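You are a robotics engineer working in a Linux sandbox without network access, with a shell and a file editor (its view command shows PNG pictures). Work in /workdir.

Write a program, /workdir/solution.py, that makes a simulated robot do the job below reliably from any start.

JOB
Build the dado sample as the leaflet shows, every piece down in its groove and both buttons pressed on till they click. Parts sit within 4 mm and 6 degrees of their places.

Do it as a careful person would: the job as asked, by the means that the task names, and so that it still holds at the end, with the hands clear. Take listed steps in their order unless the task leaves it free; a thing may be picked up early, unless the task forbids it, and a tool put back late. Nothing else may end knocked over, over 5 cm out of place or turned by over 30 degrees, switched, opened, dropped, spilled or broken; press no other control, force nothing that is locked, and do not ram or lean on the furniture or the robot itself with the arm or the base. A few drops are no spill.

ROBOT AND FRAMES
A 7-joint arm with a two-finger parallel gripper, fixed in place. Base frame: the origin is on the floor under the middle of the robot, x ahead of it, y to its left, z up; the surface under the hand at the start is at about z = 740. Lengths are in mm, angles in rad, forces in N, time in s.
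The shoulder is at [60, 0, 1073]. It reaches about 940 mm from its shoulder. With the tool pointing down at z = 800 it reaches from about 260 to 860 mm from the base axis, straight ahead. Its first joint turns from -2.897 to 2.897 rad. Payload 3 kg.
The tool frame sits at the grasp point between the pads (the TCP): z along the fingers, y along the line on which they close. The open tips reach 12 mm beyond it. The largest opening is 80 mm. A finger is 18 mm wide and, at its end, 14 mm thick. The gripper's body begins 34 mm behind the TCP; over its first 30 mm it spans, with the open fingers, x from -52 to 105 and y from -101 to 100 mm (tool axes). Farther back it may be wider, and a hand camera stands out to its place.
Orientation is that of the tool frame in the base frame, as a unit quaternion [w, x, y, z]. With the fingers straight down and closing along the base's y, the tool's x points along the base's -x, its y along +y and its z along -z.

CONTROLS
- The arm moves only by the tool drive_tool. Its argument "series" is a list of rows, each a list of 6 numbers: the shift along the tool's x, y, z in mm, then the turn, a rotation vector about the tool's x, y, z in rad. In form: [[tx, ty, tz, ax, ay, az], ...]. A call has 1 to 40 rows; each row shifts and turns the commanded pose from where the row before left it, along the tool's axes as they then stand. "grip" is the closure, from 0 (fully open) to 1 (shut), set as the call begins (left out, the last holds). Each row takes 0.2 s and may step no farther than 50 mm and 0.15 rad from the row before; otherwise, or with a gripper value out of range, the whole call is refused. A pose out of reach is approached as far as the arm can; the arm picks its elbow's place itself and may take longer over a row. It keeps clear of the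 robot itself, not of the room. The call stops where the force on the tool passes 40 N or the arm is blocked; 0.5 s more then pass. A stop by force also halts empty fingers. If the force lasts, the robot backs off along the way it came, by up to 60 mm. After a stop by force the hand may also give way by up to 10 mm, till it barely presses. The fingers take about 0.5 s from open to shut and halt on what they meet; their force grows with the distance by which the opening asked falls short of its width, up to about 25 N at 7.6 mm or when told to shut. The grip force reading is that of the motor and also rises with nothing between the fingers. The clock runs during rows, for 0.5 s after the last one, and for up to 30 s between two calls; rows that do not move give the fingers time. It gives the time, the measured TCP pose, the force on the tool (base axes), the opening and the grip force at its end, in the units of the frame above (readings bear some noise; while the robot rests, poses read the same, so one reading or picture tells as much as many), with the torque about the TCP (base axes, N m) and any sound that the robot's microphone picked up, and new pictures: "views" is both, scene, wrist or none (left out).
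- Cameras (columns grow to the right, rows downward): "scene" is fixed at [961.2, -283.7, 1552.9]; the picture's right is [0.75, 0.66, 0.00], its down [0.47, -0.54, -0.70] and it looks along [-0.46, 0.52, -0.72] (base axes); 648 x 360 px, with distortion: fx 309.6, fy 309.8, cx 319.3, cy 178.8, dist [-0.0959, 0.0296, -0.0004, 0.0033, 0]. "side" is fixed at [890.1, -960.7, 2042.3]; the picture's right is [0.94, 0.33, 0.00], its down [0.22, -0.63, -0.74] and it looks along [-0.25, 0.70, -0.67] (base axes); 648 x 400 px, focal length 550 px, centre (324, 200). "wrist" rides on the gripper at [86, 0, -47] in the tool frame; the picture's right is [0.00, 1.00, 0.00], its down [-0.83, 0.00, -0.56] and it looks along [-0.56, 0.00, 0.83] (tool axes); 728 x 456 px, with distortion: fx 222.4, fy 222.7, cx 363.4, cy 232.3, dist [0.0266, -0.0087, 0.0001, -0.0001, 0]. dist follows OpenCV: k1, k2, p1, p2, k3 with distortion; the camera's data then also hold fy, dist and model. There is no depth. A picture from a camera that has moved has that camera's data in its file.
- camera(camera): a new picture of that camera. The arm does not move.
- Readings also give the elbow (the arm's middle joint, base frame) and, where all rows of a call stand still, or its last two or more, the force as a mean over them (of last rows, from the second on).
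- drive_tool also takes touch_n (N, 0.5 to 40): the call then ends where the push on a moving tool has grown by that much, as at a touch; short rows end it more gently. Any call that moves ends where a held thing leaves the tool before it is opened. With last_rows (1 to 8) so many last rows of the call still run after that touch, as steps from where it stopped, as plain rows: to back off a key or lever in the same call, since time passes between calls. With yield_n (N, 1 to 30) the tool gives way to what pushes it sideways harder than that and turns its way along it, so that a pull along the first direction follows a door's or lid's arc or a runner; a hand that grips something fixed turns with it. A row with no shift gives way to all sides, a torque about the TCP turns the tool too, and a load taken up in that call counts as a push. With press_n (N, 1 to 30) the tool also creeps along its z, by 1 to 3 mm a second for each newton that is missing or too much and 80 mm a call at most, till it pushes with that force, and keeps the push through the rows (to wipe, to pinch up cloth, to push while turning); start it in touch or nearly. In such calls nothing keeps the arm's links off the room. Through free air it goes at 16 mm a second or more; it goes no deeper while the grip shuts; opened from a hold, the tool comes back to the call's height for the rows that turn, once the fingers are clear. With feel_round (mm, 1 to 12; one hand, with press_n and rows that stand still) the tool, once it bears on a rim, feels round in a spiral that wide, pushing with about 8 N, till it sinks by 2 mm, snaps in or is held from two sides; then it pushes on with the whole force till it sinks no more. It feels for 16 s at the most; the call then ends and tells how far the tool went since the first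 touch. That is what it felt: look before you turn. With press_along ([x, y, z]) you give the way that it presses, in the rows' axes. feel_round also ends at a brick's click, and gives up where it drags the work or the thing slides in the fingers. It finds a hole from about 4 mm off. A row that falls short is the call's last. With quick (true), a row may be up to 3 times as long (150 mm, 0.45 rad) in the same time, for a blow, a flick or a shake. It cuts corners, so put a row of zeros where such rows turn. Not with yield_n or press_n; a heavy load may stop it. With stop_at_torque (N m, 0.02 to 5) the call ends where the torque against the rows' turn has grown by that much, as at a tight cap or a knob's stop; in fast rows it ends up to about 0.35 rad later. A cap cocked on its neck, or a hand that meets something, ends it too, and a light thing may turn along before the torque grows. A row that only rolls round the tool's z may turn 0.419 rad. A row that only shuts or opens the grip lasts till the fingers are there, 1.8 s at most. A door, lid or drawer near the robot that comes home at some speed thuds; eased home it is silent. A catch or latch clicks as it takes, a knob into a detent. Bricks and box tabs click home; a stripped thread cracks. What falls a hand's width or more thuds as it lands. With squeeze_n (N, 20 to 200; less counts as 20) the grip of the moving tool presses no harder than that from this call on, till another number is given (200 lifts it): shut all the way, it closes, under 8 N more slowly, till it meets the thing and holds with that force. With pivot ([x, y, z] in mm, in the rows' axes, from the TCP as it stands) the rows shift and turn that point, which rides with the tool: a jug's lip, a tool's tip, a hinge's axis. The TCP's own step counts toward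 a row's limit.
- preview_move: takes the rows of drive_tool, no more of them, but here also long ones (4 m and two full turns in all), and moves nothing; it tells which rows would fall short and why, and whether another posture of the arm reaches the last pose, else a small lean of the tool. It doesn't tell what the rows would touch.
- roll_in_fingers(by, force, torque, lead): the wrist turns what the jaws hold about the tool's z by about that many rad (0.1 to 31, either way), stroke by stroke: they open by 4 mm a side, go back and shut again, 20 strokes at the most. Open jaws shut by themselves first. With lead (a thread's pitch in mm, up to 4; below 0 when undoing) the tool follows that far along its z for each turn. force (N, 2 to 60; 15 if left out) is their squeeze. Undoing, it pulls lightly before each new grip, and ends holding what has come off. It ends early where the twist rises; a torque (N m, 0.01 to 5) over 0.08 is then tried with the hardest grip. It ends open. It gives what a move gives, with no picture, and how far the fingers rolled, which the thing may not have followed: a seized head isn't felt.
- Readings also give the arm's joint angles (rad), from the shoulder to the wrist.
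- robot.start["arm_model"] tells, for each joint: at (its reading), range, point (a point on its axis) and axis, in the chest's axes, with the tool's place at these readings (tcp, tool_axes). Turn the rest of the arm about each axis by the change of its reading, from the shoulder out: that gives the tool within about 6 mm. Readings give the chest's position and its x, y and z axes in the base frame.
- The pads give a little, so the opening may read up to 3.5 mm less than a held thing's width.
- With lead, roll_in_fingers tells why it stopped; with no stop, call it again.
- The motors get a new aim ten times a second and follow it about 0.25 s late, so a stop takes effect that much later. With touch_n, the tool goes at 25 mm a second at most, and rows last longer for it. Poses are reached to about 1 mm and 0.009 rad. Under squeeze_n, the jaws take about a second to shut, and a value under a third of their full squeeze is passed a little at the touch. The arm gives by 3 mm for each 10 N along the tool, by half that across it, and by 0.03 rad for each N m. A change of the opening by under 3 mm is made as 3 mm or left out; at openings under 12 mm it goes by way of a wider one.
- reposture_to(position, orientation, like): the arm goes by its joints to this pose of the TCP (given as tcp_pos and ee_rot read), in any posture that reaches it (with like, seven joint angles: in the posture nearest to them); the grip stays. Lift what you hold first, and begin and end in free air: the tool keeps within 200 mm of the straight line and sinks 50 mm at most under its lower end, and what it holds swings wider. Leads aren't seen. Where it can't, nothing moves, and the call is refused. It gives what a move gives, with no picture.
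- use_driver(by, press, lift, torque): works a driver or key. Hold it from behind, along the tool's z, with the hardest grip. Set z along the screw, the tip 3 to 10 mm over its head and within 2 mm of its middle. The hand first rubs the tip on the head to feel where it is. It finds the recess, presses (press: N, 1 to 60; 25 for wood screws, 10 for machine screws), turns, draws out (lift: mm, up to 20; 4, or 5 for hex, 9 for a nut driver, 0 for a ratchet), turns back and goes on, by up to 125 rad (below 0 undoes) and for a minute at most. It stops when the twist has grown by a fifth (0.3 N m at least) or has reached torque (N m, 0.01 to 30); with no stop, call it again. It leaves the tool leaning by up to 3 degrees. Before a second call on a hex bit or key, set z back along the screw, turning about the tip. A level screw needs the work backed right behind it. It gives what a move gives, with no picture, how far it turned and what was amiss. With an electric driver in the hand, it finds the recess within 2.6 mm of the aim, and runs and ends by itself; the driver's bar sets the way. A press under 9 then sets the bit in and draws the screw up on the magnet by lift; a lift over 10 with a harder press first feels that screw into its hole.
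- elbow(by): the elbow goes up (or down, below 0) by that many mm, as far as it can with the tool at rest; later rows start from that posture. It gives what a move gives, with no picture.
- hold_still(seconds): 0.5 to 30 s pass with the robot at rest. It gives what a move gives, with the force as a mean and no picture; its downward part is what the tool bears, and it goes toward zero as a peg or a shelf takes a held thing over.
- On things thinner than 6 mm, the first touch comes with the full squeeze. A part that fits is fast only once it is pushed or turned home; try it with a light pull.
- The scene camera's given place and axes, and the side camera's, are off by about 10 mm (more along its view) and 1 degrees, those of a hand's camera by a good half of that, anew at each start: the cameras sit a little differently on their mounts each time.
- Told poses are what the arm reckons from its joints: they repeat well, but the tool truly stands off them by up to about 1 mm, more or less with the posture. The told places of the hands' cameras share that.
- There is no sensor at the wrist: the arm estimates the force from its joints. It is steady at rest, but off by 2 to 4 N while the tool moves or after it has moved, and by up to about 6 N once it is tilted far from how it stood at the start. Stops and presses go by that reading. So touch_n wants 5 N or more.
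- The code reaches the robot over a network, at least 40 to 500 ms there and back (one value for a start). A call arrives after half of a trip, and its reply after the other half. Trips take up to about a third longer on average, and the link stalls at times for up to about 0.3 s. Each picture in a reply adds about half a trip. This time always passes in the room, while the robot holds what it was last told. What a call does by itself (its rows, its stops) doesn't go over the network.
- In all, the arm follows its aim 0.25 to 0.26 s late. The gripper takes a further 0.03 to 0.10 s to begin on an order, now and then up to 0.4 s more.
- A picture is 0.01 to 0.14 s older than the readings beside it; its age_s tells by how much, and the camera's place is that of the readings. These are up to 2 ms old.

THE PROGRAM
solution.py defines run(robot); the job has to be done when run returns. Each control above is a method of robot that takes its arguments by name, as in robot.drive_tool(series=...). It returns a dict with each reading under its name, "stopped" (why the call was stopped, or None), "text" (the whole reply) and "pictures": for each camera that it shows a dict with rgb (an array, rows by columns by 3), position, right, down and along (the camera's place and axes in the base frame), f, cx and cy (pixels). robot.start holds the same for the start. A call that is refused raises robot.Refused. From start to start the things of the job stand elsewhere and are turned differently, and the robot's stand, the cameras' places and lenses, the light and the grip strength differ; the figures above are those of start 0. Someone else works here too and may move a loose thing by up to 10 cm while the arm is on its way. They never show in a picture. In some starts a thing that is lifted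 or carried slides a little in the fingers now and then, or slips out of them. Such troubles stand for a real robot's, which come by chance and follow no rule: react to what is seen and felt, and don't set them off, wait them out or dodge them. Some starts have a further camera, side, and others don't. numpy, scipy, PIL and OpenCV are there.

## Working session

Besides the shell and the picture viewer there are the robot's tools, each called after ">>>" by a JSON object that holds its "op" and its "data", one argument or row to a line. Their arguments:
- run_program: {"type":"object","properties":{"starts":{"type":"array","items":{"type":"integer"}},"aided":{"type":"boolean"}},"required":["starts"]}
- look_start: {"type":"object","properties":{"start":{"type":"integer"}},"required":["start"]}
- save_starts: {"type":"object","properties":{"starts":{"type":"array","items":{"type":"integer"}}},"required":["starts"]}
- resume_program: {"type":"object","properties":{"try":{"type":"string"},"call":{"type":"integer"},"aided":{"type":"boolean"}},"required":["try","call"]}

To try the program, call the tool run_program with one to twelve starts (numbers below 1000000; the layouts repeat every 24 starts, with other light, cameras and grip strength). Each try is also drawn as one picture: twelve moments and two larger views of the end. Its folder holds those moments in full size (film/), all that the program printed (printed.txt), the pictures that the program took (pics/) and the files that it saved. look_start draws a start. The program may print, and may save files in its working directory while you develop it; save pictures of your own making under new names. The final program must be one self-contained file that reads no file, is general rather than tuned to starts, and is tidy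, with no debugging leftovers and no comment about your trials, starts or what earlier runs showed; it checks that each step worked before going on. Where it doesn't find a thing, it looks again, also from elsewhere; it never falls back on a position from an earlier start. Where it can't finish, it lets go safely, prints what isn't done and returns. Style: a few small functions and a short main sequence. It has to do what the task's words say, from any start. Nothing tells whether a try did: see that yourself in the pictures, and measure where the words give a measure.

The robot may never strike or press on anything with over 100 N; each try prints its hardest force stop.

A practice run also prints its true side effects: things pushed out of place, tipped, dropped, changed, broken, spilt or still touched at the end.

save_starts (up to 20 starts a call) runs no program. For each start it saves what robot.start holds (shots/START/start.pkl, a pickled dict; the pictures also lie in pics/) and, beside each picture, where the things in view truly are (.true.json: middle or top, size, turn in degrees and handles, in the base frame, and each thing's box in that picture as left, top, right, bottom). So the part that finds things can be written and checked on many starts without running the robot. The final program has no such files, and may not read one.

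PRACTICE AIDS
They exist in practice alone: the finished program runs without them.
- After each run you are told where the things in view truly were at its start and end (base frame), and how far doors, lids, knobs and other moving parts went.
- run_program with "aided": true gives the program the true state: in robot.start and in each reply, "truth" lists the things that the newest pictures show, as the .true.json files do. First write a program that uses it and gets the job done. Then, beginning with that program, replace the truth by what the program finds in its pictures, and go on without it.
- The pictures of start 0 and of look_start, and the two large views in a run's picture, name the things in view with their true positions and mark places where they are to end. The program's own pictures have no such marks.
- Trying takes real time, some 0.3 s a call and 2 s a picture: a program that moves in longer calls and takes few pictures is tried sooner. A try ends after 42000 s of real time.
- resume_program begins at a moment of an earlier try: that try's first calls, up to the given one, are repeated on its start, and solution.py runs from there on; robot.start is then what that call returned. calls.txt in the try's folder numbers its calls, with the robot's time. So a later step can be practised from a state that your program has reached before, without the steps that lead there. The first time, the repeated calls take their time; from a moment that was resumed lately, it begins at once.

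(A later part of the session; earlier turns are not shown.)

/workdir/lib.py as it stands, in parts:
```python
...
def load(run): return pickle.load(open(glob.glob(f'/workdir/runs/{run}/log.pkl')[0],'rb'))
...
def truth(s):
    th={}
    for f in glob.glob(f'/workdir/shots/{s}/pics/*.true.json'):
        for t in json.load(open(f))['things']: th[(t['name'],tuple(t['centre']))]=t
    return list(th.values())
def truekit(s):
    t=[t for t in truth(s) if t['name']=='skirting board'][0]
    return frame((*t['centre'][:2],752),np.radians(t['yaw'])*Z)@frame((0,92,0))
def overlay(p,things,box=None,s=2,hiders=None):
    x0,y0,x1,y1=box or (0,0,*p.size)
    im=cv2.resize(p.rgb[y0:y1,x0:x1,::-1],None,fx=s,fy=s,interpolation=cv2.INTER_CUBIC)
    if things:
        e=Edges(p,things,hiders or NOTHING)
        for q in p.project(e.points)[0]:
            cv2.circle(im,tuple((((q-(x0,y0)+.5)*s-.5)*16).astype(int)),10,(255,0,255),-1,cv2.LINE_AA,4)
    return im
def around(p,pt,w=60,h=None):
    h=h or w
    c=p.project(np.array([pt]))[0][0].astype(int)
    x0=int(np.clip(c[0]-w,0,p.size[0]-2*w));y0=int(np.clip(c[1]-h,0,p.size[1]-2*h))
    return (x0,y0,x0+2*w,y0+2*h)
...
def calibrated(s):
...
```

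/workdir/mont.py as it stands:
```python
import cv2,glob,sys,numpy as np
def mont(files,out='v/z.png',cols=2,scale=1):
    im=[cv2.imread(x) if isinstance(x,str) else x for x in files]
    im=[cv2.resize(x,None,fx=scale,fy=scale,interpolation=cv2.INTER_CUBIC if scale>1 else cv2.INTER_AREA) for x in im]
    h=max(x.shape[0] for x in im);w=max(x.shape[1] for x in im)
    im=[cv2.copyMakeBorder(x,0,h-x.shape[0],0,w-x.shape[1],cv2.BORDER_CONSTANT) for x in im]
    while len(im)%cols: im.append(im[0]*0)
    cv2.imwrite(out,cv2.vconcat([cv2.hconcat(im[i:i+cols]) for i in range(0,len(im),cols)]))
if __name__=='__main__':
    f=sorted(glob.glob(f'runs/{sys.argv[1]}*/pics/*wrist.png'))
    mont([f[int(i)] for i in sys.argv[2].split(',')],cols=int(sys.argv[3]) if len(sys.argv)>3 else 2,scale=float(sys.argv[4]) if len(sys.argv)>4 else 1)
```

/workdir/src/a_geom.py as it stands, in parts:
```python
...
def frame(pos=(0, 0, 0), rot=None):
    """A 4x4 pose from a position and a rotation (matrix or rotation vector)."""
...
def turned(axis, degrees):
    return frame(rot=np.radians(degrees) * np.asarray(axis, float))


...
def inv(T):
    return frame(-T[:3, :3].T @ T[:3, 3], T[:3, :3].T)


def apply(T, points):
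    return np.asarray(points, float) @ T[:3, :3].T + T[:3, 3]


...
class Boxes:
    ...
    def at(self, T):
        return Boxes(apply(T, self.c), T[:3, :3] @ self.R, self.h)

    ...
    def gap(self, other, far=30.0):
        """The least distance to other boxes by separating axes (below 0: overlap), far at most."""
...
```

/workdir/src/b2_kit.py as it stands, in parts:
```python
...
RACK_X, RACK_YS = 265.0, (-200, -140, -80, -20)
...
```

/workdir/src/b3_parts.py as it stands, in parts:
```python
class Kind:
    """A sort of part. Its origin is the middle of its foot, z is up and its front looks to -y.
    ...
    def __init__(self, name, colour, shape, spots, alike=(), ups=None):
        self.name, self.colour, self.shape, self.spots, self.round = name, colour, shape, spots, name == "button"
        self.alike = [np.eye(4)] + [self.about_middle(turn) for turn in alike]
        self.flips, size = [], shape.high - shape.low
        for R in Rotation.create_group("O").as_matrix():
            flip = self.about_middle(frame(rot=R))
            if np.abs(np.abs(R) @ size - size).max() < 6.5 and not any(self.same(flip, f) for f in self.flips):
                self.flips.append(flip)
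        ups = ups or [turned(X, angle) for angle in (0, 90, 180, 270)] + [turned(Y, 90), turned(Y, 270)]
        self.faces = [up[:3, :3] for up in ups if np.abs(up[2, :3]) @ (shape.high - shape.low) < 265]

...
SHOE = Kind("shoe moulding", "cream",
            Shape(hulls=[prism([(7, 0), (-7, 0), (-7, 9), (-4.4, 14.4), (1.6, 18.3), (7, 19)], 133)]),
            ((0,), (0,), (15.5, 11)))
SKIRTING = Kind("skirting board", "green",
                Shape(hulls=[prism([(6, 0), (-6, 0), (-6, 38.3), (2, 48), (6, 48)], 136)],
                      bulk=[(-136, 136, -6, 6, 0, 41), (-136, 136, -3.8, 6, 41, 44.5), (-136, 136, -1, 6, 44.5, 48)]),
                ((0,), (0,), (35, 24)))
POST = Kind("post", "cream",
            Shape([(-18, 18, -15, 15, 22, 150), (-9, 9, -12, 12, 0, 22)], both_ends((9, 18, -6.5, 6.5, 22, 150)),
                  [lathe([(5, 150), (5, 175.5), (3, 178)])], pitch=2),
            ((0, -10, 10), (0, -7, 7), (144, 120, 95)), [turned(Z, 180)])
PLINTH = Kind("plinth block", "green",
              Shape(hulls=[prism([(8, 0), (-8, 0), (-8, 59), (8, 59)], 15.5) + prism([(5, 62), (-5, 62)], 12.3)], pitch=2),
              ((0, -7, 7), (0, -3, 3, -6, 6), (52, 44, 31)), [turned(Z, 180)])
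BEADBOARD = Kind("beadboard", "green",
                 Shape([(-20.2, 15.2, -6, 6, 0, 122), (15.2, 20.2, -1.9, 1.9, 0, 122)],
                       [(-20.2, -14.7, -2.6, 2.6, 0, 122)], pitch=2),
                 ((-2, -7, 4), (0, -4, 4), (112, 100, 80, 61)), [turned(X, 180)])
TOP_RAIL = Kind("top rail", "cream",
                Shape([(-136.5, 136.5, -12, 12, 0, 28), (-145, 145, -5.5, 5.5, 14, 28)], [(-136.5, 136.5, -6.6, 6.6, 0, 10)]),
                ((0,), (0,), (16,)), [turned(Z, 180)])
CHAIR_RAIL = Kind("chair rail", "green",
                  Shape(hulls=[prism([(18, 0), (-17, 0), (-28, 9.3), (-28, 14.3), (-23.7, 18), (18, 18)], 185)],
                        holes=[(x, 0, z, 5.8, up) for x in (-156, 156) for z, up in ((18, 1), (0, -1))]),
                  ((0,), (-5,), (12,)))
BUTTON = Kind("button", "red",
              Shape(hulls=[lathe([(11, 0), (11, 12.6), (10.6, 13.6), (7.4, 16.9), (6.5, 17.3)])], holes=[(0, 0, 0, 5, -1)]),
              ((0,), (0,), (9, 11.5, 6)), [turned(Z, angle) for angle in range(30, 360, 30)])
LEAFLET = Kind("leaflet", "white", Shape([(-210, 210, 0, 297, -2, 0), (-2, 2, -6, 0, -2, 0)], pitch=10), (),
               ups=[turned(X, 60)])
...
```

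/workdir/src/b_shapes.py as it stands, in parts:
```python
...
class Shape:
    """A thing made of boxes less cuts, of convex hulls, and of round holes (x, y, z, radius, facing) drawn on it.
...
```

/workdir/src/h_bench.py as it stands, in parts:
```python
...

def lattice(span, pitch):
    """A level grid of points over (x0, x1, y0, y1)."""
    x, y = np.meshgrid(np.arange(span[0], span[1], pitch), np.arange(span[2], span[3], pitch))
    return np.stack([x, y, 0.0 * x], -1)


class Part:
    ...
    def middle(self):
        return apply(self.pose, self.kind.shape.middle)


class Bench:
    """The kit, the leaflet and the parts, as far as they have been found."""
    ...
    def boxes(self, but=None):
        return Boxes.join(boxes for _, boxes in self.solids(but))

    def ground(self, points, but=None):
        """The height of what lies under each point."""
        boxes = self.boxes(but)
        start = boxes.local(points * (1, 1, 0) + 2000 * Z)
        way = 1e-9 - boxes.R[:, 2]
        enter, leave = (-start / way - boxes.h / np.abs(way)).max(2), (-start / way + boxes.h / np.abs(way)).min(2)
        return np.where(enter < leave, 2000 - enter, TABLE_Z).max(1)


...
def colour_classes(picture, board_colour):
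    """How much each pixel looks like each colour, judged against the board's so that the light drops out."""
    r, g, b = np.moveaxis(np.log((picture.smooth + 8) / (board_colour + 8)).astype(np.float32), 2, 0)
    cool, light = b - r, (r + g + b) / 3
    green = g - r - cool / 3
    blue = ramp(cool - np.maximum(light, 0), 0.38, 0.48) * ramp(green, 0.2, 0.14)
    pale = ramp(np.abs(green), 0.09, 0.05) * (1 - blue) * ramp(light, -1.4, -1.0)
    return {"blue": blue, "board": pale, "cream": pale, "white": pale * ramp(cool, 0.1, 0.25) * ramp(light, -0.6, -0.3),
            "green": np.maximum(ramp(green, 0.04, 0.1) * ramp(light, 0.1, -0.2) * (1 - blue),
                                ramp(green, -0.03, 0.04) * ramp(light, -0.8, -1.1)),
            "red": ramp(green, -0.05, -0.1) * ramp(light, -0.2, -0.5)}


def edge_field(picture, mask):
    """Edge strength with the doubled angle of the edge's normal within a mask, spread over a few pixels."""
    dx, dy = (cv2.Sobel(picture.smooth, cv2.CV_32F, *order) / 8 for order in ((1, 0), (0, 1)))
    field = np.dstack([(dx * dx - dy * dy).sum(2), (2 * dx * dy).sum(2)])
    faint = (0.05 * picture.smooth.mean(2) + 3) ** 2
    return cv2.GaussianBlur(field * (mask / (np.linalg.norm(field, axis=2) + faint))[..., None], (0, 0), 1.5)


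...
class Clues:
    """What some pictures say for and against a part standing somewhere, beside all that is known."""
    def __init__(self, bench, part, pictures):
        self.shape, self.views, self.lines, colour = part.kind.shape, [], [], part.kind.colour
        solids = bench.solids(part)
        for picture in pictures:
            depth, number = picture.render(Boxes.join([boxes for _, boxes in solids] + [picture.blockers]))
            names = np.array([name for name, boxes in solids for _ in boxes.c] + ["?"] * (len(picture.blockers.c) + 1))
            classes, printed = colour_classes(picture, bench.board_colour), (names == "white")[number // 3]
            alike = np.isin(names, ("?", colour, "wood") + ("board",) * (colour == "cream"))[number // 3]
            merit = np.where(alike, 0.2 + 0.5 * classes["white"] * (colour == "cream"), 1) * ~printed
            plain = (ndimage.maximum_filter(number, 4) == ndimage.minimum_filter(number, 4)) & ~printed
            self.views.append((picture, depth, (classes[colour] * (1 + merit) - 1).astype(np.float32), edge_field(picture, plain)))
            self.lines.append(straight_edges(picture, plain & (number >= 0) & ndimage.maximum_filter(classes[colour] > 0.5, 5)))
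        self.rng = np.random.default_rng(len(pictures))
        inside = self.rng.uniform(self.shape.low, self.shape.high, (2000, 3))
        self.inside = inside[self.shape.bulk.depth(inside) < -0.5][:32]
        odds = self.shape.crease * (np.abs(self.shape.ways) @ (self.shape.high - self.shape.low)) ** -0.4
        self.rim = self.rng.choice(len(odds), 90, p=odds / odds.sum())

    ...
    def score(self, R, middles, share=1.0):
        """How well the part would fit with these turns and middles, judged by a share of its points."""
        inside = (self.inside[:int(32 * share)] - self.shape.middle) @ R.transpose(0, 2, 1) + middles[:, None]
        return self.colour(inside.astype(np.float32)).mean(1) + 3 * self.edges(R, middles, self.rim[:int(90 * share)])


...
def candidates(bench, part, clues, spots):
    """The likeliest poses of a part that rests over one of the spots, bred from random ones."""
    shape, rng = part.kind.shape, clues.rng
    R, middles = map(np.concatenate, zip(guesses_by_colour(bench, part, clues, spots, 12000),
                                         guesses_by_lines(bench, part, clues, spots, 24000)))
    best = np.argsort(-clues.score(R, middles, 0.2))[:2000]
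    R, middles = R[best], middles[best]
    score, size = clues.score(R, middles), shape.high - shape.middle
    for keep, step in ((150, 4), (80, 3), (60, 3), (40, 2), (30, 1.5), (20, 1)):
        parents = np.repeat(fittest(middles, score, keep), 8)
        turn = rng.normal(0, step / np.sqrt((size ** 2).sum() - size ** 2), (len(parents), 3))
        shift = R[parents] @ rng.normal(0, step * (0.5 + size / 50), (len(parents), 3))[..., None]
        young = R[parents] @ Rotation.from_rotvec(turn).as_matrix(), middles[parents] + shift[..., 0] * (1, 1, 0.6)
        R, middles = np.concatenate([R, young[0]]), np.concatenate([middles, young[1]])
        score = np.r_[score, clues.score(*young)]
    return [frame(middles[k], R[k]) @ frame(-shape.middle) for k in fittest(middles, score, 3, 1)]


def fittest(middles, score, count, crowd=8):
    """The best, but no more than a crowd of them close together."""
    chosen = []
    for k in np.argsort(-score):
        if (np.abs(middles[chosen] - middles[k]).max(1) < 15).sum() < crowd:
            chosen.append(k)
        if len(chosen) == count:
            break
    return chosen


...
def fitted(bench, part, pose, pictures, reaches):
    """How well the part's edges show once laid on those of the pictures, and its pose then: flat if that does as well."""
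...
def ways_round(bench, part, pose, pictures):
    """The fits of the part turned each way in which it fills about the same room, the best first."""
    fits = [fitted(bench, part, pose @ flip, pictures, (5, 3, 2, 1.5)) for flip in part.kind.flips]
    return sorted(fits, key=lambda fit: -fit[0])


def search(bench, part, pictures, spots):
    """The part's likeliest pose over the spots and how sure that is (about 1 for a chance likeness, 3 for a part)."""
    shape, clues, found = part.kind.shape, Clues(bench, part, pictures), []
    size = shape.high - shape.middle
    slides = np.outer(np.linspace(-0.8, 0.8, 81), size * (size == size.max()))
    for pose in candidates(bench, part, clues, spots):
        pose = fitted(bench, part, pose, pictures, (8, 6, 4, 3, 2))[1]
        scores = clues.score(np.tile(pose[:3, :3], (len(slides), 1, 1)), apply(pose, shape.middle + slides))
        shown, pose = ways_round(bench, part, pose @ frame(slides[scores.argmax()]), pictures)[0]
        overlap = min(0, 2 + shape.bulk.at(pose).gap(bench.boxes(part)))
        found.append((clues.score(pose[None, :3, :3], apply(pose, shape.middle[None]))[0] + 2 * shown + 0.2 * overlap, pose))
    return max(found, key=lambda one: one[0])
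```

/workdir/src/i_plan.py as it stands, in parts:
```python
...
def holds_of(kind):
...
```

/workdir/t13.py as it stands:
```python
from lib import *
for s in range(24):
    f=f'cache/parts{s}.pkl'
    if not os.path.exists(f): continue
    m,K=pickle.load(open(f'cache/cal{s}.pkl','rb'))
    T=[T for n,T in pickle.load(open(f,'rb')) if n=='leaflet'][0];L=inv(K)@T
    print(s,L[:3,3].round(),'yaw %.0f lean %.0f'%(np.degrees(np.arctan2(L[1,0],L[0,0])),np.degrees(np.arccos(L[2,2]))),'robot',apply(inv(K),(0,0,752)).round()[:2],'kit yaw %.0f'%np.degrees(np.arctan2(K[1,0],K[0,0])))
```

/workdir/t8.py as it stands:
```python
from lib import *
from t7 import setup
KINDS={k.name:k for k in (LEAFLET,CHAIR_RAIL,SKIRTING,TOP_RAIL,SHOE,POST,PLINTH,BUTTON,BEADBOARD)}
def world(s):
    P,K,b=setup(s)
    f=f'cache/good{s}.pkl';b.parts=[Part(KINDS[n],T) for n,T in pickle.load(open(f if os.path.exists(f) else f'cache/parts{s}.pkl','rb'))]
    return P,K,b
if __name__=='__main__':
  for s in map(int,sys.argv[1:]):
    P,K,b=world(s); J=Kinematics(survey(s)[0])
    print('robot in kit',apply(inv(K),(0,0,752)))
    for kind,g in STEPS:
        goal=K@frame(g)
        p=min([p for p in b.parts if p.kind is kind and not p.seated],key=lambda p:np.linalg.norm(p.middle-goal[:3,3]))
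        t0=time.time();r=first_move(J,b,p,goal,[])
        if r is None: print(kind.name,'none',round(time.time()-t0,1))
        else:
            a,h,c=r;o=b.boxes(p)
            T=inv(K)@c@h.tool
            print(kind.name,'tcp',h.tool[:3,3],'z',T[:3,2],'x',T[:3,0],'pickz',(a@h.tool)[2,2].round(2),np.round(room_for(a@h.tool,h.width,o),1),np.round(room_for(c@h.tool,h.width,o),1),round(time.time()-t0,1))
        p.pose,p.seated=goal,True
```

```bash
cd /workdir; export OMP_NUM_THREADS=1
python - <<'E'
import re
p='/workdir/src/h_bench.py';s=open(p).read()
s=s.replace('''    return {"blue": blue, "board": pale, "cream": pale, "white"''','''    return {"blue": blue, "paper": pale, "cream": pale, "white"''')
s=s.replace('printed = colour_classes(picture, bench.board_colour), (names == "white")','printed = colour_classes(picture, bench.board_colour), (names == "paper")')
s=s.replace('''    best = np.argsort(-clues.score(R, middles, 0.2))[:2000]
''','''    unlikely = (part.kind is LEAFLET) * (R[:, :, 0] @ bench.kit[:3, 0] < 0.85)
    best = np.argsort(9 * unlikely - clues.score(R, middles, 0.2))[:2000]
''')
a=s.index('def search(')
s=s[:a]+'''def judged(bench, part, pose, clues):
    """How sure it is that the part is near this pose (about 1 for a chance likeness, 3 for the part), and its best pose."""
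    shape = part.kind.shape
    size = shape.high - shape.middle
    slides = np.outer(np.linspace(-0.8, 0.8, 81), size * (size == size.max()))
    pose = fitted(bench, part, pose, clues.pictures, (8, 6, 4, 3, 2))[1]
    scores = clues.score(np.tile(pose[:3, :3], (len(slides), 1, 1)), apply(pose, shape.middle + slides))
    shown, pose = ways_round(bench, part, pose @ frame(slides[scores.argmax()]), clues.pictures)[0]
    overlap = min(0, 2 + shape.bulk.at(pose).gap(bench.boxes(part)))
    return clues.score(pose[None, :3, :3], apply(pose, shape.middle[None]))[0] + 2 * shown + 0.2 * overlap, pose


def search(bench, part, pictures, spots, rounds):
    """How sure the part's likeliest pose is, and that pose: where it is thought to be, or else over one of the spots."""
    clues = Clues(bench, part, pictures)
    found = [] if part.pose is None else [judged(bench, part, part.pose, clues)]
    for _ in range(rounds):
        if not any(sure > SURE for sure, _ in found):
            found += [judged(bench, part, pose, clues) for pose in candidates(bench, part, clues, spots)]
    return max(found, key=lambda one: one[0])
'''
s=s.replace('''        self.shape, self.views, self.lines, colour = part.kind.shape, [], [], part.kind.colour
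        solids = bench.solids(part)
''','''        self.shape, self.pictures, self.views, self.lines = part.kind.shape, pictures, [], []
        solids, colour = bench.solids(part), part.kind.colour
''')
s=s.replace('''def lattice(span''','''SURE = 2.2


def lattice(span''',1)
open(p,'w').write(s)
p='/workdir/src/b3_parts.py';s=open(p).read()
s=s.replace('Kind("leaflet", "white"','Kind("leaflet", "paper"')
open(p,'w').write(s)
E
cat > t7.py <<'E'
from lib import *
NAME={POST:'fluted post',PLINTH:'plinth block',SHOE:'shoe moulding',TOP_RAIL:'grooved top rail',CHAIR_RAIL:'chair rail',SKIRTING:'skirting board',BUTTON:'x',LEAFLET:'x'}
def setup(s):
    P,m,K=calibrated(s)
    b=Bench(K,P)
    b.parts=[Part(BEADBOARD,K@frame((x,y,0))) for x in(-265,265) for y in RACK_YS]
    return P,K,b
STORE={SKIRTING:(0,-92,0),SHOE:(0,-136,0),TOP_RAIL:(0,-184,0),CHAIR_RAIL:(0,-238.5,0)}
if __name__=='__main__':
  for s in map(int,sys.argv[1:]):
    P,K,b=setup(s);t0=time.time();TR=pickle.load(open(f'cache/true{s}.pkl','rb'))
    print('==',s,end=' ')
    for k in (LEAFLET,SKIRTING,CHAIR_RAIL,TOP_RAIL,SHOE,POST,POST,PLINTH,PLINTH,BUTTON,BUTTON):
        span=b.table_span
        spots=apply(K,lattice((*span[:2],130,330) if k is LEAFLET else (*span[:3],260),6).reshape(-1,3))
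        p=Part(k,K@frame(STORE[k]) if k in STORE else None);sc,p.pose=search(b,p,P,spots,5);b.parts.append(p)
        e=min([np.linalg.norm(p.middle-t['centre']) for t in truth(s) if t['name']==NAME[k]],default=-1)
        same=any(k.same(p.pose,T,6,12) for n,T in TR if n==k.name)
        print(k.name[:3],'' if same else '~' if 0<=e<8 else apply(inv(K),p.middle).round()[:2],'%.1f'%sc,'' if p.pose[2,2]>.999 else 'T%.0f'%np.degrees(np.arccos(p.pose[2,2])),end='|')
    print(round(time.time()-t0),flush=True)
    pickle.dump([(p.kind.name,p.pose) for p in b.parts],open(f'cache/parts{s}.pkl','wb'))
E
ls cache | grep -c true; (python t7.py 0 2 4 6 8 10 12 14 16 18 20 22 > v/a.txt 2>&1 &) ; (python t7.py 1 3 5 7 9 11 13 15 17 19 21 23 > v/b.txt 2>&1 &); sleep 240; cat v/a.txt v/b.txt
```

```text
24
== 0 lea [-278.  221.] 2.4 T60|ski  2.8 |cha  3.6 |top  2.7 |sho  3.1 |pos  3.0 |pos [  29. -183.] 1.0 T90|pli  2.9 |pli  2.7 |but [-183. -108.] 2.9 |but [ 420. -189.] 2.5 |46
== 2 lea [-285.  216.] 2.1 T60|ski  2.7 |cha  3.4 |top  2.4 |sho  2.6 |pos  2.4 |pos  2.4 |pli  3.1 T179|pli  3.0 T180|but [-142. -298.] 2.7 T15|but [ 419. -201.] 2.3 |34
== 4 lea [-254.  211.] 2.5 T60|ski  2.6 |cha  3.6 |top  2.6 |sho  2.9 |pos  2.8 T90|pos  2.2 |pli  2.6 |pli  2.6 T179|but [ 421. -191.] 2.8 |but [-318. -246.] 2.5 T16|30
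== 6 lea [-291.  172.] 2.6 T60|ski  2.7 |cha  3.3 T15|top  2.5 |sho  2.9 |pos  2.9 T90|pos  2.3 |pli  3.5 T90|pli  2.9 T180|but [ 260. -285.] 3.1 |but [-201. -108.] 2.5 |30
== 8 lea [-301.  215.] 2.2 T60|ski  2.8 |cha  3.5 |top  2.0 |sho  2.9 |pos  2.9 |pos  2.5 |pli  3.0 T179|pli  2.9 T180|but [ 188. -110.] 2.7 |but [-429.  -65.] 2.3 |35
== 10 lea [-328.  167.] 2.3 T60|ski  2.7 |cha  3.3 T19|top  2.5 |sho  2.9 |pos  2.4 |pos  2.4 |pli  3.3 T90|pli  2.8 T90|but [-191. -106.] 2.7 |but [ 186. -263.] 2.4 |28
== 1 lea [-343.  176.] 2.5 T60|ski  2.9 |cha  3.3 |top  2.6 |sho  2.9 |pos  2.7 |pos  2.6 |pli  2.7 T180|pli  2.7 T180|but [-364.   51.] 2.4 |but [297.  82.] 2.5 |32
== 3 lea [-271.  219.] 2.4 T60|ski  2.7 |cha  3.4 |top  2.5 |sho  2.8 |pos  2.4 |pos  2.3 |pli  3.0 T180|pli  2.7 T180|but [-429.    9.] 2.3 |but [ 335. -114.] 1.8 T26|33
== 5 lea [-259.  218.] 2.6 T60|ski  2.9 |cha  3.3 |top  2.6 |sho  3.0 |pos  2.6 |pos  2.1 |pli  3.3 T179|pli  2.9 T179|but [ 112. -312.] 3.2 |but [-459. -120.] 2.8 |48
== 7 lea [-266.  211.] 2.1 T60|ski  2.6 |cha  3.3 |top  2.4 |sho  2.7 |pos  2.6 |pos  2.2 |pli  3.1 T180|pli  2.7 |but [ 377. -196.] 2.4 |but [-358. -121.] 2.4 |47
== 9 lea [-262.  190.] 2.6 T60|ski  2.9 |cha  3.5 |top  2.6 |sho  2.9 |pos  3.1 |pos  2.9 |pli  3.3 T90|pli  3.2 T90|but [ 363. -198.] 2.5 |but [-452. -170.] 2.4 |27
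== 11 lea [-332.  184.] 2.5 T120|ski  2.8 |cha  3.6 |top  2.5 |sho  2.9 |pos  3.0 T90|pos  2.9 |pli  3.3 |pli  3.1 T180|but [-283. -296.] 2.6 T180|but [308.  92.] 2.4 |29
```

```bash
cd /workdir; export OMP_NUM_THREADS=1; python - <<'E'
from lib import *
for s in range(24):
    K=truekit(s)
    print(s,[(t['name'][:3],t['tilt'],apply(inv(K),t['centre']).round().astype(int).tolist()) for t in truth(s) if t['name'] in('plinth block','fluted post')],set((t['name'][:3],t['tilt'],round((t['yaw']-np.degrees(np.arctan2(K[1,0],K[0,0]))+180)%360-180)) for t in truth(s) if t['name'] in ('beadboard','shoe moulding','grooved top rail','chair rail') and (t['tilt'] or abs((t['yaw']-np.degrees(np.arctan2(K[1,0],K[0,0]))+180)%360-180)>2)))
E
sleep 150; cat v/a.txt v/b.txt | grep -v -E "== ([0-9]|10|11) "
```

```text
0 [('flu', 0, [-338, 56, 89]), ('pli', 0, [-338, -187, 31]), ('flu', 0, [219, 81, 77]), ('pli', 0, [325, 49, 31])] set()
1 [('flu', 0, [-409, -210, 89]), ('pli', 0, [-211, -185, 31]), ('flu', 0, [327, -260, 89]), ('pli', 0, [325, -162, 31])] {('cha', 0, -179)}
2 [('flu', 0, [-408, 50, 89]), ('pli', 0, [-361, -197, 31]), ('flu', 0, [422, 40, 89]), ('pli', 0, [397, -240, 31])] set()
3 [('flu', 0, [-349, -207, 89]), ('pli', 0, [-257, 56, 31]), ('flu', 1, [318, 31, 89]), ('pli', 0, [191, -134, 31])] set()
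4 [('flu', 90, [-544, -72, 6]), ('pli', 0, [-339, -192, 31]), ('flu', 0, [186, -91, 89]), ('pli', 0, [211, -156, 31])] set()
5 [('flu', 0, [-320, -64, 89]), ('pli', 0, [-457, -188, 19]), ('flu', 0, [420, -72, 89]), ('pli', 0, [242, -301, 19])] set()
6 [('flu', 90, [-540, -166, 3]), ('pli', 90, [-487, -73, -4]), ('flu', 0, [339, -184, 89]), ('pli', 0, [177, -250, 31])] {('gro', 0, -178), ('cha', 13, 174)}
7 [('flu', 0, [-285, -247, 89]), ('pli', 0, [-424, -188, 31]), ('flu', 0, [218, 28, 89]), ('pli', 0, [295, -285, 19])] {('gro', 0, 179)}
8 [('flu', 0, [-401, -183, 89]), ('pli', 0, [-252, -259, 31]), ('flu', 0, [404, -118, 89]), ('pli', 0, [188, -181, 31])] {('cha', 0, 179)}
9 [('flu', 0, [-455, -27, 77]), ('pli', 90, [-482, -83, 3]), ('flu', 0, [195, -297, 77]), ('pli', 90, [151, 109, 3])] set()
10 [('flu', 0, [-418, -15, 89]), ('pli', 90, [-474, -120, -4]), ('flu', 0, [370, -226, 89]), ('pli', 90, [247, 107, -4])] {('cha', 17, -6)}
11 [('flu', 90, [-538, -186, 6]), ('pli', 0, [-383, -256, 31]), ('flu', 0, [445, 47, 77]), ('pli', 0, [108, 97, 19])] {('cha', 0, 176)}
12 [('flu', 90, [-538, -151, 3]), ('pli', 0, [-352, -31, 31]), ('flu', 1, [334, -33, 89]), ('pli', 0, [206, -112, 31])] set()
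13 [('flu', 0, [-418, -178, 89]), ('pli', 0, [-220, -231, 31]), ('flu', 0, [328, 64, 89]), ('pli', 0, [449, 16, 19])] {('cha', 32, 0)}
14 [('flu', 90, [-540, -23, 3]), ('pli', 0, [-286, 51, 31]), ('flu', 0, [455, -168, 77]), ('pli', 0, [324, -40, 31])] {('cha', 15, 175)}
15 [('flu', 0, [-445, -124, 77]), ('pli', 0, [-215, 48, 31]), ('flu', 0, [460, -69, 77]), ('pli', 0, [450, 11, 19])] set()
16 [('flu', 0, [-389, 54, 89]), ('pli', 0, [-346, -224, 31]), ('flu', 90, [289, 176, 6]), ('pli', 0, [355, -44, 31])] set()
17 [('flu', 0, [-398, -128, 89]), ('pli', 0, [-415, 17, 31]), ('flu', 90, [552, -207, 6]), ('pli', 0, [376, -247, 31])] set()
18 [('flu', 0, [-456, -139, 77]), ('pli', 0, [-402, -57, 31]), ('flu', 0, [414, -127, 89]), ('pli', 0, [187, -110, 31])] set()
19 [('flu', 0, [-412, -173, 89]), ('pli', 0, [-374, -251, 31]), ('flu', 0, [206, -127, 89]), ('pli', 0, [186, 87, 19])] {('cha', 17, 7)}
20 [('flu', 0, [-374, -223, 89]), ('pli', 0, [-182, -207, 31]), ('flu', 0, [136, 109, 77]), ('pli', 0, [346, -234, 31])] {('cha', 0, 176)}
21 [('flu', 90, [-531, -47, 3]), ('pli', 0, [-312, -234, 31]), ('flu', 0, [396, -218, 89]), ('pli', 0, [312, -100, 31])] {('gro', 0, -179)}
22 [('flu', 0, [-371, -253, 89]), ('pli', 0, [-385, -201, 31]), ('flu', 0, [90, 83, 77]), ('pli', 0, [457, -179, 19])] set()
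23 [('flu', 0, [-401, -66, 89]), ('pli', 0, [-317, -190, 31]), ('flu', 0, [278, 60, 89]), ('pli', 0, [354, -191, 31])] set()
== 12 lea [-275.  205.] 2.7 T60|ski  2.6 |cha  3.4 |top  2.3 |sho  2.6 |pos  2.5 T90|pos [-108.  220.] 1.1 T93|pli  2.5 T180|pli  2.3 T180|but [ 175. -163.] 2.6 |but [-346. -254.] 2.4 T5|39
== 14 lea [-293.  207.] 2.5 T60|ski  3.1 |cha  3.4 T16|top  2.3 |sho  2.7 |pos  3.1 T90|pos  3.0 |pli  2.9 |pli  2.8 |but [-447.  -73.] 2.7 |but [-529.  197.] 1.1 T90|43
== 16 lea [-322.  199.] 2.2 T60|ski  3.1 |cha  3.7 |top  2.6 |sho  2.8 |pos  2.8 T90|pos  2.0 |pli  3.0 T180|pli  2.8 |but [-408.  -14.] 2.4 |but [ 254. -321.] 2.1 T90|55
== 18 lea [-278.  166.] 2.3 T60|ski  2.8 |cha  3.6 |top  2.6 |sho  3.0 |pos  3.0 |pos  2.6 |pli  3.1 T180|pli  2.8 T180|but [-420. -208.] 2.6 T5|but [ 384. -251.] 2.3 T4|28
== 20 lea [-328.  198.] 2.8 T120|ski  2.8 |cha  2.5 |top  1.9 |sho  2.7 |pos  2.8 |pos  2.2 |pli  2.8 |pli  2.8 T180|but [-256. -254.] 2.3 |but [ 249. -296.] 1.3 T15|50
== 13 lea [-322.  177.] 1.7 T60|ski  2.9 |cha ~ 3.0 T33|top  2.7 |sho  3.0 |pos  2.7 |pos  2.6 |pli  3.1 |pli  3.0 T180|but [-332.  -33.] 2.3 |but [ 469. -139.] 2.7 T180|35
== 15 lea [-246.  207.] 2.7 T60|ski  2.8 |cha  3.5 |top  2.6 |sho  2.9 |pos  3.0 |pos  2.9 |pli ~ 2.8 T180|pli [-486.  188.] 1.5 T92|but [-197. -128.] 3.0 |but [ 204. -171.] 2.8 |37
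== 17 lea [-294.  174.] 2.2 T60|ski  2.8 |cha  3.4 |top  2.5 |sho  2.6 |pos  3.1 T90|pos  2.6 |pli  2.9 T179|pli ~ 2.9 |but [127.  95.] 2.4 T90|but [-331.   62.] 2.3 T16|27
== 19 lea [-314.  183.] 2.2 T60|ski  2.7 |cha ~ 3.3 T17|top  2.3 |sho  2.8 |pos  2.4 |pos  2.0 |pli  2.9 T180|pli  2.8 T180|but [ -86. -248.] 2.8 |but [136. 106.] 2.5 |43
== 21 lea [-297.  212.] 2.2 T60|ski  2.6 |cha  3.6 |top  2.5 |sho  2.8 |pos  2.8 T90|pos  2.5 |pli  2.5 T180|pli  1.9 |but [-249. -263.] 2.4 |but [ 295. -261.] 2.1 T30|45
```

```bash
cd /workdir; export OMP_NUM_THREADS=1; cat > t14.py <<'E'
from t7 import *
from t8 import KINDS
for s,kind,where in ((0,POST,(219,81)),(12,POST,(334,-33)),(15,PLINTH,(450,11))):
    P,K,b=setup(s)
    found=[(KINDS[n],T) for n,T in pickle.load(open(f'cache/parts{s}.pkl','rb'))]
    i=[k for k,_ in found].index(kind)+1
    b.parts+=[Part(*f) for f in found[:i]]
    T=min([T for n,T in pickle.load(open(f'cache/true{s}.pkl','rb')) if n==kind.name],key=lambda T:np.linalg.norm(apply(inv(K),T[:3,3])[:2]-where))
    p=Part(kind);c=Clues(b,p,P);mid=apply(T,kind.shape.middle)
    print(s,'true',c.score(T[None,:3,:3],mid[None]),c.score(T[None,:3,:3],mid[None],.2),'colour',c.colour(mid[None]),judged(b,p,T,c)[0])
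    spots=apply(K,lattice((*b.table_span[:3],260),6).reshape(-1,3))
    for g,n in ((guesses_by_colour,12000),(guesses_by_lines,24000)):
        R,m=g(b,p,c,spots,n);sc=c.score(R,m,.2);near=(np.linalg.norm(m-mid,axis=1)<12)&(R[:,2,2]>.9)
        print('  ',g.__name__,len(R),'near',near.sum(),'best near',np.sort(sc[near])[::-1][:4],'cut',np.sort(sc)[::-1][[0,100,1000]],'full',np.sort(c.score(R[near],m[near]))[::-1][:3] if near.any() else '')
    for T in candidates(b,p,c,spots): print('   cand',apply(inv(K),apply(T,kind.shape.middle)).round(),T[2,2].round(1),c.score(T[None,:3,:3],apply(T,kind.shape.middle)[None]))
E
python t14.py
```

```text
0 true [-0.5] [-0.34] colour [-1.] -2.43685045513038
   guesses_by_colour 12000 near 0 best near [] cut [0.8  0.52 0.23] full 
   guesses_by_lines 17557 near 1 best near [-0.22] cut [0.82 0.45 0.21] full [-0.34]
   cand [  29. -184.   42.] -0.1 [0.9]
   cand [   8. -184.   40.] 0.0 [0.89]
   cand [  50. -184.   42.] -0.0 [0.88]
12 true [1.07] [1.09] colour [0.47] 2.0089021817554893
   guesses_by_colour 12000 near 10 best near [0.87 0.75 0.72 0.66] cut [0.87 0.44 0.2 ] full [0.9  0.84 0.78]
   guesses_by_lines 17520 near 5 best near [0.8  0.73 0.66 0.54] cut [1.05 0.54 0.2 ] full [0.69 0.64 0.57]
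   cand [-75. 221.   4.] 0.1 [1.4]
   cand [-103.  218.   14.] 0.0 [1.25]
   cand [-67. 206.  12.] 0.1 [1.23]
15 true [-0.53] [-0.45] colour [-1.] -2.2436473736396825
   guesses_by_colour 12000 near 1 best near [-0.39] cut [1.53 1.26 0.91] full [-0.65]
   guesses_by_lines 17926 near 1 best near [-0.52] cut [ 1.38  0.11 -0.18] full [-0.59]
   cand [-477.  176.   -3.] -0.0 [1.45]
   cand [-487.  194.   -3.] 0.0 [1.43]
   cand [-466.  157.   -1.] 0.0 [1.43]
```

```bash
cd /workdir; export OMP_NUM_THREADS=1; sed -i 's/for s,kind,where in .*/for s,kind,where in ((0,POST,(-338,56)),(15,PLINTH,(-215,48))):/' t14.py; python t14.py; cat v/a.txt v/b.txt | grep -E "== 2[23] "; python - <<'E'
from t7 import *
from t8 import KINDS
ims=[]
for s,where in ((0,(-338,56,80)),(15,(-215,48,30))):
    P,K,b=setup(s);found=[(KINDS[n].shape,T) for n,T in pickle.load(open(f'cache/parts{s}.pkl','rb'))]
    ims+=[overlay(p,found,around(p,apply(K,where),55),2) for p in P[1:5]+P[-1:]]
mont(ims,cols=5)
E
```

```text
0 true [0.74] [0.79] colour [-0.08] 2.0704996663167266
   guesses_by_colour 12000 near 1 best near [0.47] cut [0.8  0.52 0.23] full [0.46]
   guesses_by_lines 17557 near 3 best near [0.28 0.26 0.15] cut [0.82 0.45 0.21] full [0.48 0.41 0.36]
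   cand [  29. -184.   42.] -0.1 [0.9]
   cand [   8. -184.   40.] 0.0 [0.89]
   cand [  50. -184.   42.] -0.0 [0.88]
15 true [1.19] [1.18] colour [0.75] 2.3328002141876976
   guesses_by_colour 12000 near 106 best near [1.42 1.41 1.28 1.02] cut [1.53 1.26 0.91] full [1.21 1.2  1.06]
   guesses_by_lines 17926 near 11 best near [1.38 1.08 0.79 0.72] cut [ 1.38  0.11 -0.18] full [1.11 1.07 0.67]
   cand [-477.  176.   -3.] -0.0 [1.45]
   cand [-487.  194.   -3.] 0.0 [1.43]
   cand [-466.  157.   -1.] 0.0 [1.43]
== 22 lea [-274.  172.] 2.7 T120|ski  2.6 |cha  3.4 |top  2.5 |sho  2.8 |pos  3.0 |pos  2.3 |pli  3.0 T179|pli  2.9 T180|but [-200. -125.] 2.8 T5|but [ 327. -141.] 2.0 |34
== 23 lea [-319.  216.] 2.4 T60|ski  2.8 |cha  3.7 |top  2.8 |sho  3.0 |pos  2.9 |pos  2.6 |pli  2.9 |pli  2.4 T180|but [-177. -146.] 2.9 |but [ 214. -251.] 2.6 |31
```

View /workdir/v/z.png

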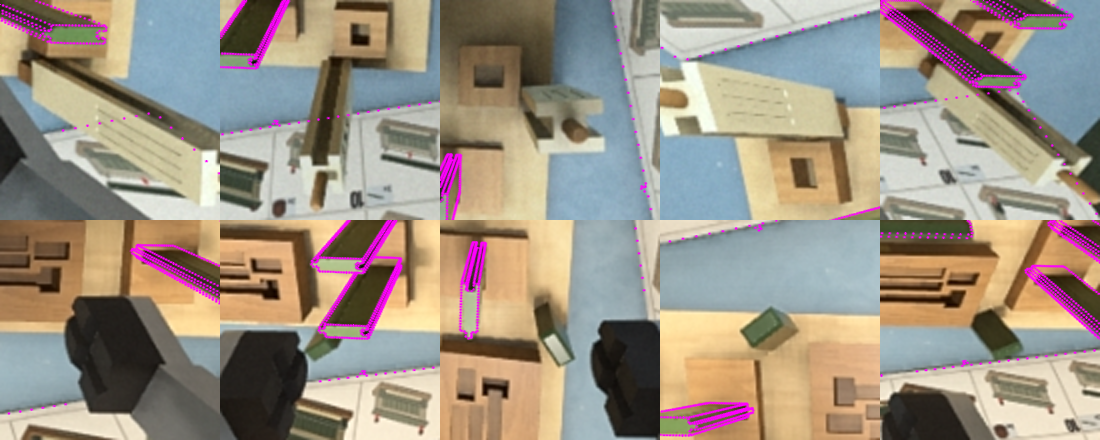

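```bash
cd /workdir; export OMP_NUM_THREADS=1; python - <<'E'
p='/workdir/src/h_bench.py';s=open(p).read()
s=s.replace('''            merit = np.where(alike, 0.2 + 0.5 * classes["white"] * (colour == "cream"), 1) * ~printed
''','''            merit = np.where(alike, 0.2 + 0.5 * classes["white"] * (colour == "cream"), 1)
''')
s=s.replace('''            self.views.append((picture, depth, (classes[colour] * (1 + merit) - 1).astype(np.float32), edge_field(picture, plain)))
''','''            merit = (classes[colour] * (1 + merit) - 1).astype(np.float32)
            self.views.append((picture, depth * ~printed, merit, edge_field(picture, plain)))
''')
s=s.replace("for k in fittest(middles, score, 3, 1)]","for k in fittest(middles, score, 4, 1)]")
s=s.replace("max(1) < 15).sum()","max(1) < 25).sum()")
a=s.index('def search(')
s=s[:a]+'''def search(bench, part, pictures, spots, rounds):
    """How sure the part's likeliest pose is, and that pose: where it is thought to be, or else over one of the spots."""
    clues, size = Clues(bench, part, pictures), part.kind.shape.high - part.kind.shape.middle
    found = [] if part.pose is None else [judged(bench, part, part.pose, clues)]
    for _ in range(rounds):
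        if any(sure > SURE for sure, _ in found) or not len(spots):
            break
        for pose in candidates(bench, part, clues, spots):
            found.append(judged(bench, part, pose, clues))
            spots = spots[np.linalg.norm(spots - apply(pose, part.kind.shape.middle), axis=1) > 30 + size.min()]
    return max(found, key=lambda one: one[0])
'''
s=s.replace("np.linalg.norm(spots - apply(pose, part.kind.shape.middle), axis=1) > 30 + size.min()","np.abs(spots - apply(pose, part.kind.shape.middle))[:, :2].max(1) > 25")
s=s.replace("    clues, size = Clues(bench, part, pictures), part.kind.shape.high - part.kind.shape.middle\n","    clues = Clues(bench, part, pictures)\n")
s=s.replace('''    def ground(self''','''    def spots(self, kind):
        """Points over which such a thing may be: the leaflet stands behind the board, and no part under it."""
        left, right, front, back = self.table_span
        spots = apply(self.kit, lattice((left, right, 130, back) if kind is LEAFLET else (left, right, front - 10, 280), 6))
        spots = spots.reshape(-1, 3)
        for part in self.parts:
            if part.kind is LEAFLET and kind is not LEAFLET:
                x, y, _ = apply(inv(part.pose @ turned(X, -60)), spots).T
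                spots = spots[(np.abs(x) > 225) | (y < 0)]
        return spots

    def ground(self''')
open(p,'w').write(s)
p='/workdir/src/b3_parts.py';s=open(p).read()
s=s.replace('''            if np.abs(np.abs(R) @ size - size).max() < 6.5 and not any(self.same(flip, f) for f in self.flips):
                self.flips.append(flip)
''','''            if np.abs(np.abs(R) @ size - size).max() < 6.5 and not any(self.same(flip, f) for f in self.flips):
                self.flips.append(flip)
        self.flips = self.alike if name == "leaflet" else self.flips
''')
s=s.replace("Shape([(-210, 210, 0, 297, -2, 0), (-2, 2, -6, 0, -2, 0)], pitch=10)","Shape([(-210, 210, 0, 297, -2, 0), (-2, 2, -6, 0, -2, 0)], pitch=10)")
open(p,'w').write(s)
p='/workdir/t7.py';s=open(p).read()
s=s.replace("spots=apply(K,lattice((*span[:2],130,330) if k is LEAFLET else (*span[:3],260),6).reshape(-1,3))","spots=b.spots(k)")
s=s.replace("print(k.name[:3],'' if same else '~' if 0<=e<8 else","print(k.name[:2],'' if same or k is LEAFLET else '~' if 0<=e<8 else")
s=s.replace("'' if p.pose[2,2]>.999 else","'' if abs(p.pose[2,2])>.999 and k is not BUTTON or p.pose[2,2]>.999 or k is LEAFLET else")
open(p,'w').write(s)
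E
grep -n "Rotation.create_group" -A3 src/b3_parts.py; python -c "
from lib import *
for k in (SHOE,SKIRTING,POST,PLINTH,BEADBOARD,TOP_RAIL,CHAIR_RAIL,BUTTON): print(k.name,len(k.flips),np.allclose(k.flips[0],np.eye(4)),len(holds_of(k)))"
(python t7.py 0 2 4 6 8 10 12 14 16 18 20 22 > v/a.txt 2>&1 &) ; python t7.py 1 3 5 7 9 11 13 15 17 19 21 23 > v/b.txt 2>&1; sleep 10; cat v/a.txt v/b.txt
```

```text
13:        for R in Rotation.create_group("O").as_matrix():
14-            flip = self.about_middle(frame(rot=R))
15-            if np.abs(np.abs(R) @ size - size).max() < 6.5 and not any(self.same(flip, f) for f in self.flips):
16-                self.flips.append(flip)
shoe moulding 8 False 40
skirting board 4 False 28
post 4 False 326
plinth block 2 False 908
beadboard 2 False 556
top rail 4 False 16
chair rail 4 False 20
button 6 False 336
== 0 le  2.4 |sk  2.8 |ch  3.6 |to  2.7 |sh  3.1 |po  3.0 |po  2.5 |pl  2.9 |pl  2.7 |bu [-183. -108.] 2.5 T15|bu [ 420. -189.] 2.5 |34
== 2 le  2.1 |sk  2.7 |ch  3.4 |to  2.4 |sh  2.6 |po  2.6 |po  2.4 |pl  3.1 |pl  3.0 |bu [ 419. -201.] 2.3 |bu [-142. -298.] 2.3 T22|36
== 4 le  2.0 |sk  2.6 |ch  3.6 |to  2.6 |sh  2.9 |po  2.9 T90|po  2.2 |pl  2.6 |pl  2.5 |bu [ 421. -191.] 2.8 |bu [-318. -246.] 2.2 T17|37
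== 6 le  2.6 |sk  2.7 |ch  3.3 T15|to  2.5 |sh  2.9 |po  2.9 T90|po  2.3 |pl  3.5 T90|pl  2.9 |bu [-201. -108.] 2.5 |bu [ 260. -285.] 3.0 |40
== 8 le  2.2 |sk  2.8 |ch  3.5 |to  2.0 |sh  2.9 |po  2.9 |po  2.5 |pl  3.0 |pl  2.9 |bu [ 188. -110.] 2.7 |bu [-428.  -65.] 2.3 |44
== 10 le  2.3 |sk  2.7 |ch  3.3 T19|to  2.5 |sh  2.9 |po  2.5 |po  2.5 |pl  3.4 T90|pl  2.8 T90|bu [-191. -106.] 2.7 |bu [ 186. -263.] 2.5 |31
== 12 le  2.2 |sk  2.6 |ch  3.4 |to  2.3 |sh  2.6 |po  2.5 T90|po  1.9 |pl  2.5 |pl  2.2 |bu [ 175. -163.] 2.6 |bu [-346. -254.] 2.3 T8|45
== 14 le  2.5 |sk  3.1 |ch  3.4 T15|to  2.3 |sh  2.7 |po  3.1 T90|po  3.0 |pl  3.0 |pl  2.8 |bu [-447.  -73.] 2.7 |bu [-526.  191.] 1.1 T90|37
== 16 le  2.2 |sk  3.1 |ch  3.7 |to  2.6 |sh  2.8 |po  2.8 T90|po  2.4 |pl  3.0 |pl  2.8 |bu [-408.  -14.] 2.4 |bu [ 253. -322.] 1.4 T73|36
== 18 le  2.3 |sk  2.8 |ch  3.6 |to  2.6 |sh  3.0 |po  3.0 |po  2.5 |pl  3.1 |pl  2.8 |bu [-420. -208.] 2.6 T5|bu [ 384. -251.] 2.2 T4|33
== 20 le  2.2 |sk  2.8 |ch  2.5 |to  1.9 |sh  2.7 |po  2.8 |po  2.1 |pl  2.8 |pl  2.8 |bu [-257. -254.] 2.1 |bu [ 253. -297.] 2.3 T6|68
== 22 le  2.4 |sk  2.6 |ch  3.4 |to  2.5 |sh  2.8 |po  3.0 |po  2.3 |pl  3.0 |pl  2.9 |bu [-199. -125.] 2.4 T18|bu [-513.  164.] 1.1 T90|34
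== 1 le  2.5 |sk  2.9 |ch  3.3 |to  2.6 |sh  2.9 |po  2.7 |po  2.6 |pl  2.7 |pl  2.7 |bu [-364.   51.] 2.4 |bu [297.  82.] 2.4 |35
== 3 le  2.4 |sk  2.7 |ch  3.4 |to  2.5 |sh  2.8 |po  2.4 |po  2.3 |pl  3.0 |pl  2.7 |bu [-429.    9.] 2.3 |bu [-369. -199.] 0.2 T69|40
== 5 le  2.6 |sk  2.9 |ch  3.3 |to  2.6 |sh  3.0 |po  2.6 |po  1.6 |pl  3.3 |pl  2.9 |bu [ 112. -312.] 3.1 |bu [-459. -120.] 2.3 T21|54
== 7 le  2.1 |sk  2.6 |ch  3.3 |to  2.4 |sh  2.7 |po  2.5 |po  2.2 |pl  3.1 |pl  2.7 |bu [ 377. -196.] 2.3 |bu [-358. -121.] 2.4 |56
== 9 le  2.6 |sk  2.9 |ch  3.5 |to  2.6 |sh  2.9 |po  3.1 |po  2.9 |pl  3.3 T90|pl  3.1 T90|bu [ 363. -198.] 2.6 |bu [-452. -170.] 2.4 |30
== 11 le  2.3 |sk  2.8 |ch  3.6 |to  2.5 |sh  2.9 |po  3.0 |po  2.9 T90|pl  3.3 |pl  3.2 |bu [-283. -296.] 2.6 T180|bu [308.  92.] 2.4 |32
== 13 le  0.9 |sk  2.9 |ch ~ 2.8 T32|to  2.7 |sh  3.0 |po  2.7 |po  2.6 |pl  3.1 |pl  3.0 |bu [ 468. -138.] 2.5 T90|bu [-332.  -33.] 2.3 |34
== 15 le  2.7 |sk  2.8 |ch  3.5 |to  2.6 |sh  2.9 |po  3.0 |po  3.0 |pl ~ 2.9 |pl  2.3 |bu [-197. -128.] 2.9 |bu [ 204. -171.] 2.8 |28
== 17 le  2.2 |sk  2.8 |ch  3.4 |to  2.5 |sh  2.6 |po  3.2 T90|po  2.6 |pl  2.9 |pl ~ 2.8 |bu [127.  95.] 2.7 T90|bu [-331.   62.] 2.3 T18|27
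== 19 le  2.2 |sk  2.7 |ch ~ 3.3 T17|to  2.3 |sh  2.8 |po  2.4 |po  2.0 |pl  2.9 |pl  2.8 |bu [ -86. -248.] 2.8 |bu [136. 106.] 2.4 |51
== 21 le  2.2 |sk  2.6 |ch  3.6 |to  2.5 |sh  2.8 |po  2.6 T90|po  2.5 |pl  2.5 |pl  1.9 |bu [-250. -263.] 2.2 |bu [ 295. -261.] 1.0 T38|55
== 23 le  2.4 |sk  2.8 |ch  3.7 |to  2.8 |sh  3.0 |po  2.9 |po  2.6 |pl  2.8 |pl  2.4 |bu [-177. -146.] 3.0 |bu [ 214. -251.] 1.9 T32|33
```

```bash
cd /workdir; export OMP_NUM_THREADS=1; python t13.py | cut -c1-45 | paste - - - ; python - <<'E'
from t7 import *
from t8 import KINDS
s=13
P,K,b=setup(s);found=[(KINDS[n].shape,T) for n,T in pickle.load(open(f'cache/parts{s}.pkl','rb'))]
mont([overlay(p,found,None,.75) for p in P[1:5]],cols=2)
E
```

```text
0 [-261.  149.   -5.] yaw 13 lean 60 robot [-	1 [-346.  102.   -5.] yaw -3 lean 60 robot [-	2 [-279.  143.   -5.] yaw 5 lean 60 robot [-1
3 [-281.  146.   -5.] yaw -8 lean 60 robot [-	4 [-262.  135.   -5.] yaw -6 lean 60 robot [-	5 [-244.  146.   -6.] yaw 11 lean 60 robot [-
6 [-294.   99.   -5.] yaw -2 lean 60 robot [-	7 [-262.  137.   -6.] yaw 3 lean 60 robot [  	8 [-314.  142.   -5.] yaw -10 lean 60 robot [
9 [-253.  117.   -6.] yaw 7 lean 60 robot [-1	10 [-328.   94.   -6.] yaw -0 lean 60 robot [	11 [-339.  111.   -6.] yaw -6 lean 60 robot [
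12 [-282.  130.   -6.] yaw -5 lean 60 robot [	13 [-425.   92.   -3.] yaw 7 lean 62 robot [-	14 [-297.  134.   -5.] yaw -3 lean 60 robot [
15 [-232.  135.   -5.] yaw 11 lean 60 robot [	16 [-316.  126.   -5.] yaw 5 lean 60 robot [-	17 [-291.  101.   -5.] yaw 3 lean 60 robot [-
18 [-280.   92.   -5.] yaw -2 lean 60 robot [	19 [-312.  110.   -4.] yaw 1 lean 60 robot [ 	20 [-335.  122.   -5.] yaw -5 lean 61 robot [
21 [-298.  138.   -5.] yaw -1 lean 60 robot [	22 [-276.   96.   -5.] yaw -2 lean 60 robot [	23 [-336.  144.   -5.] yaw -13 lean 60 robot 
```

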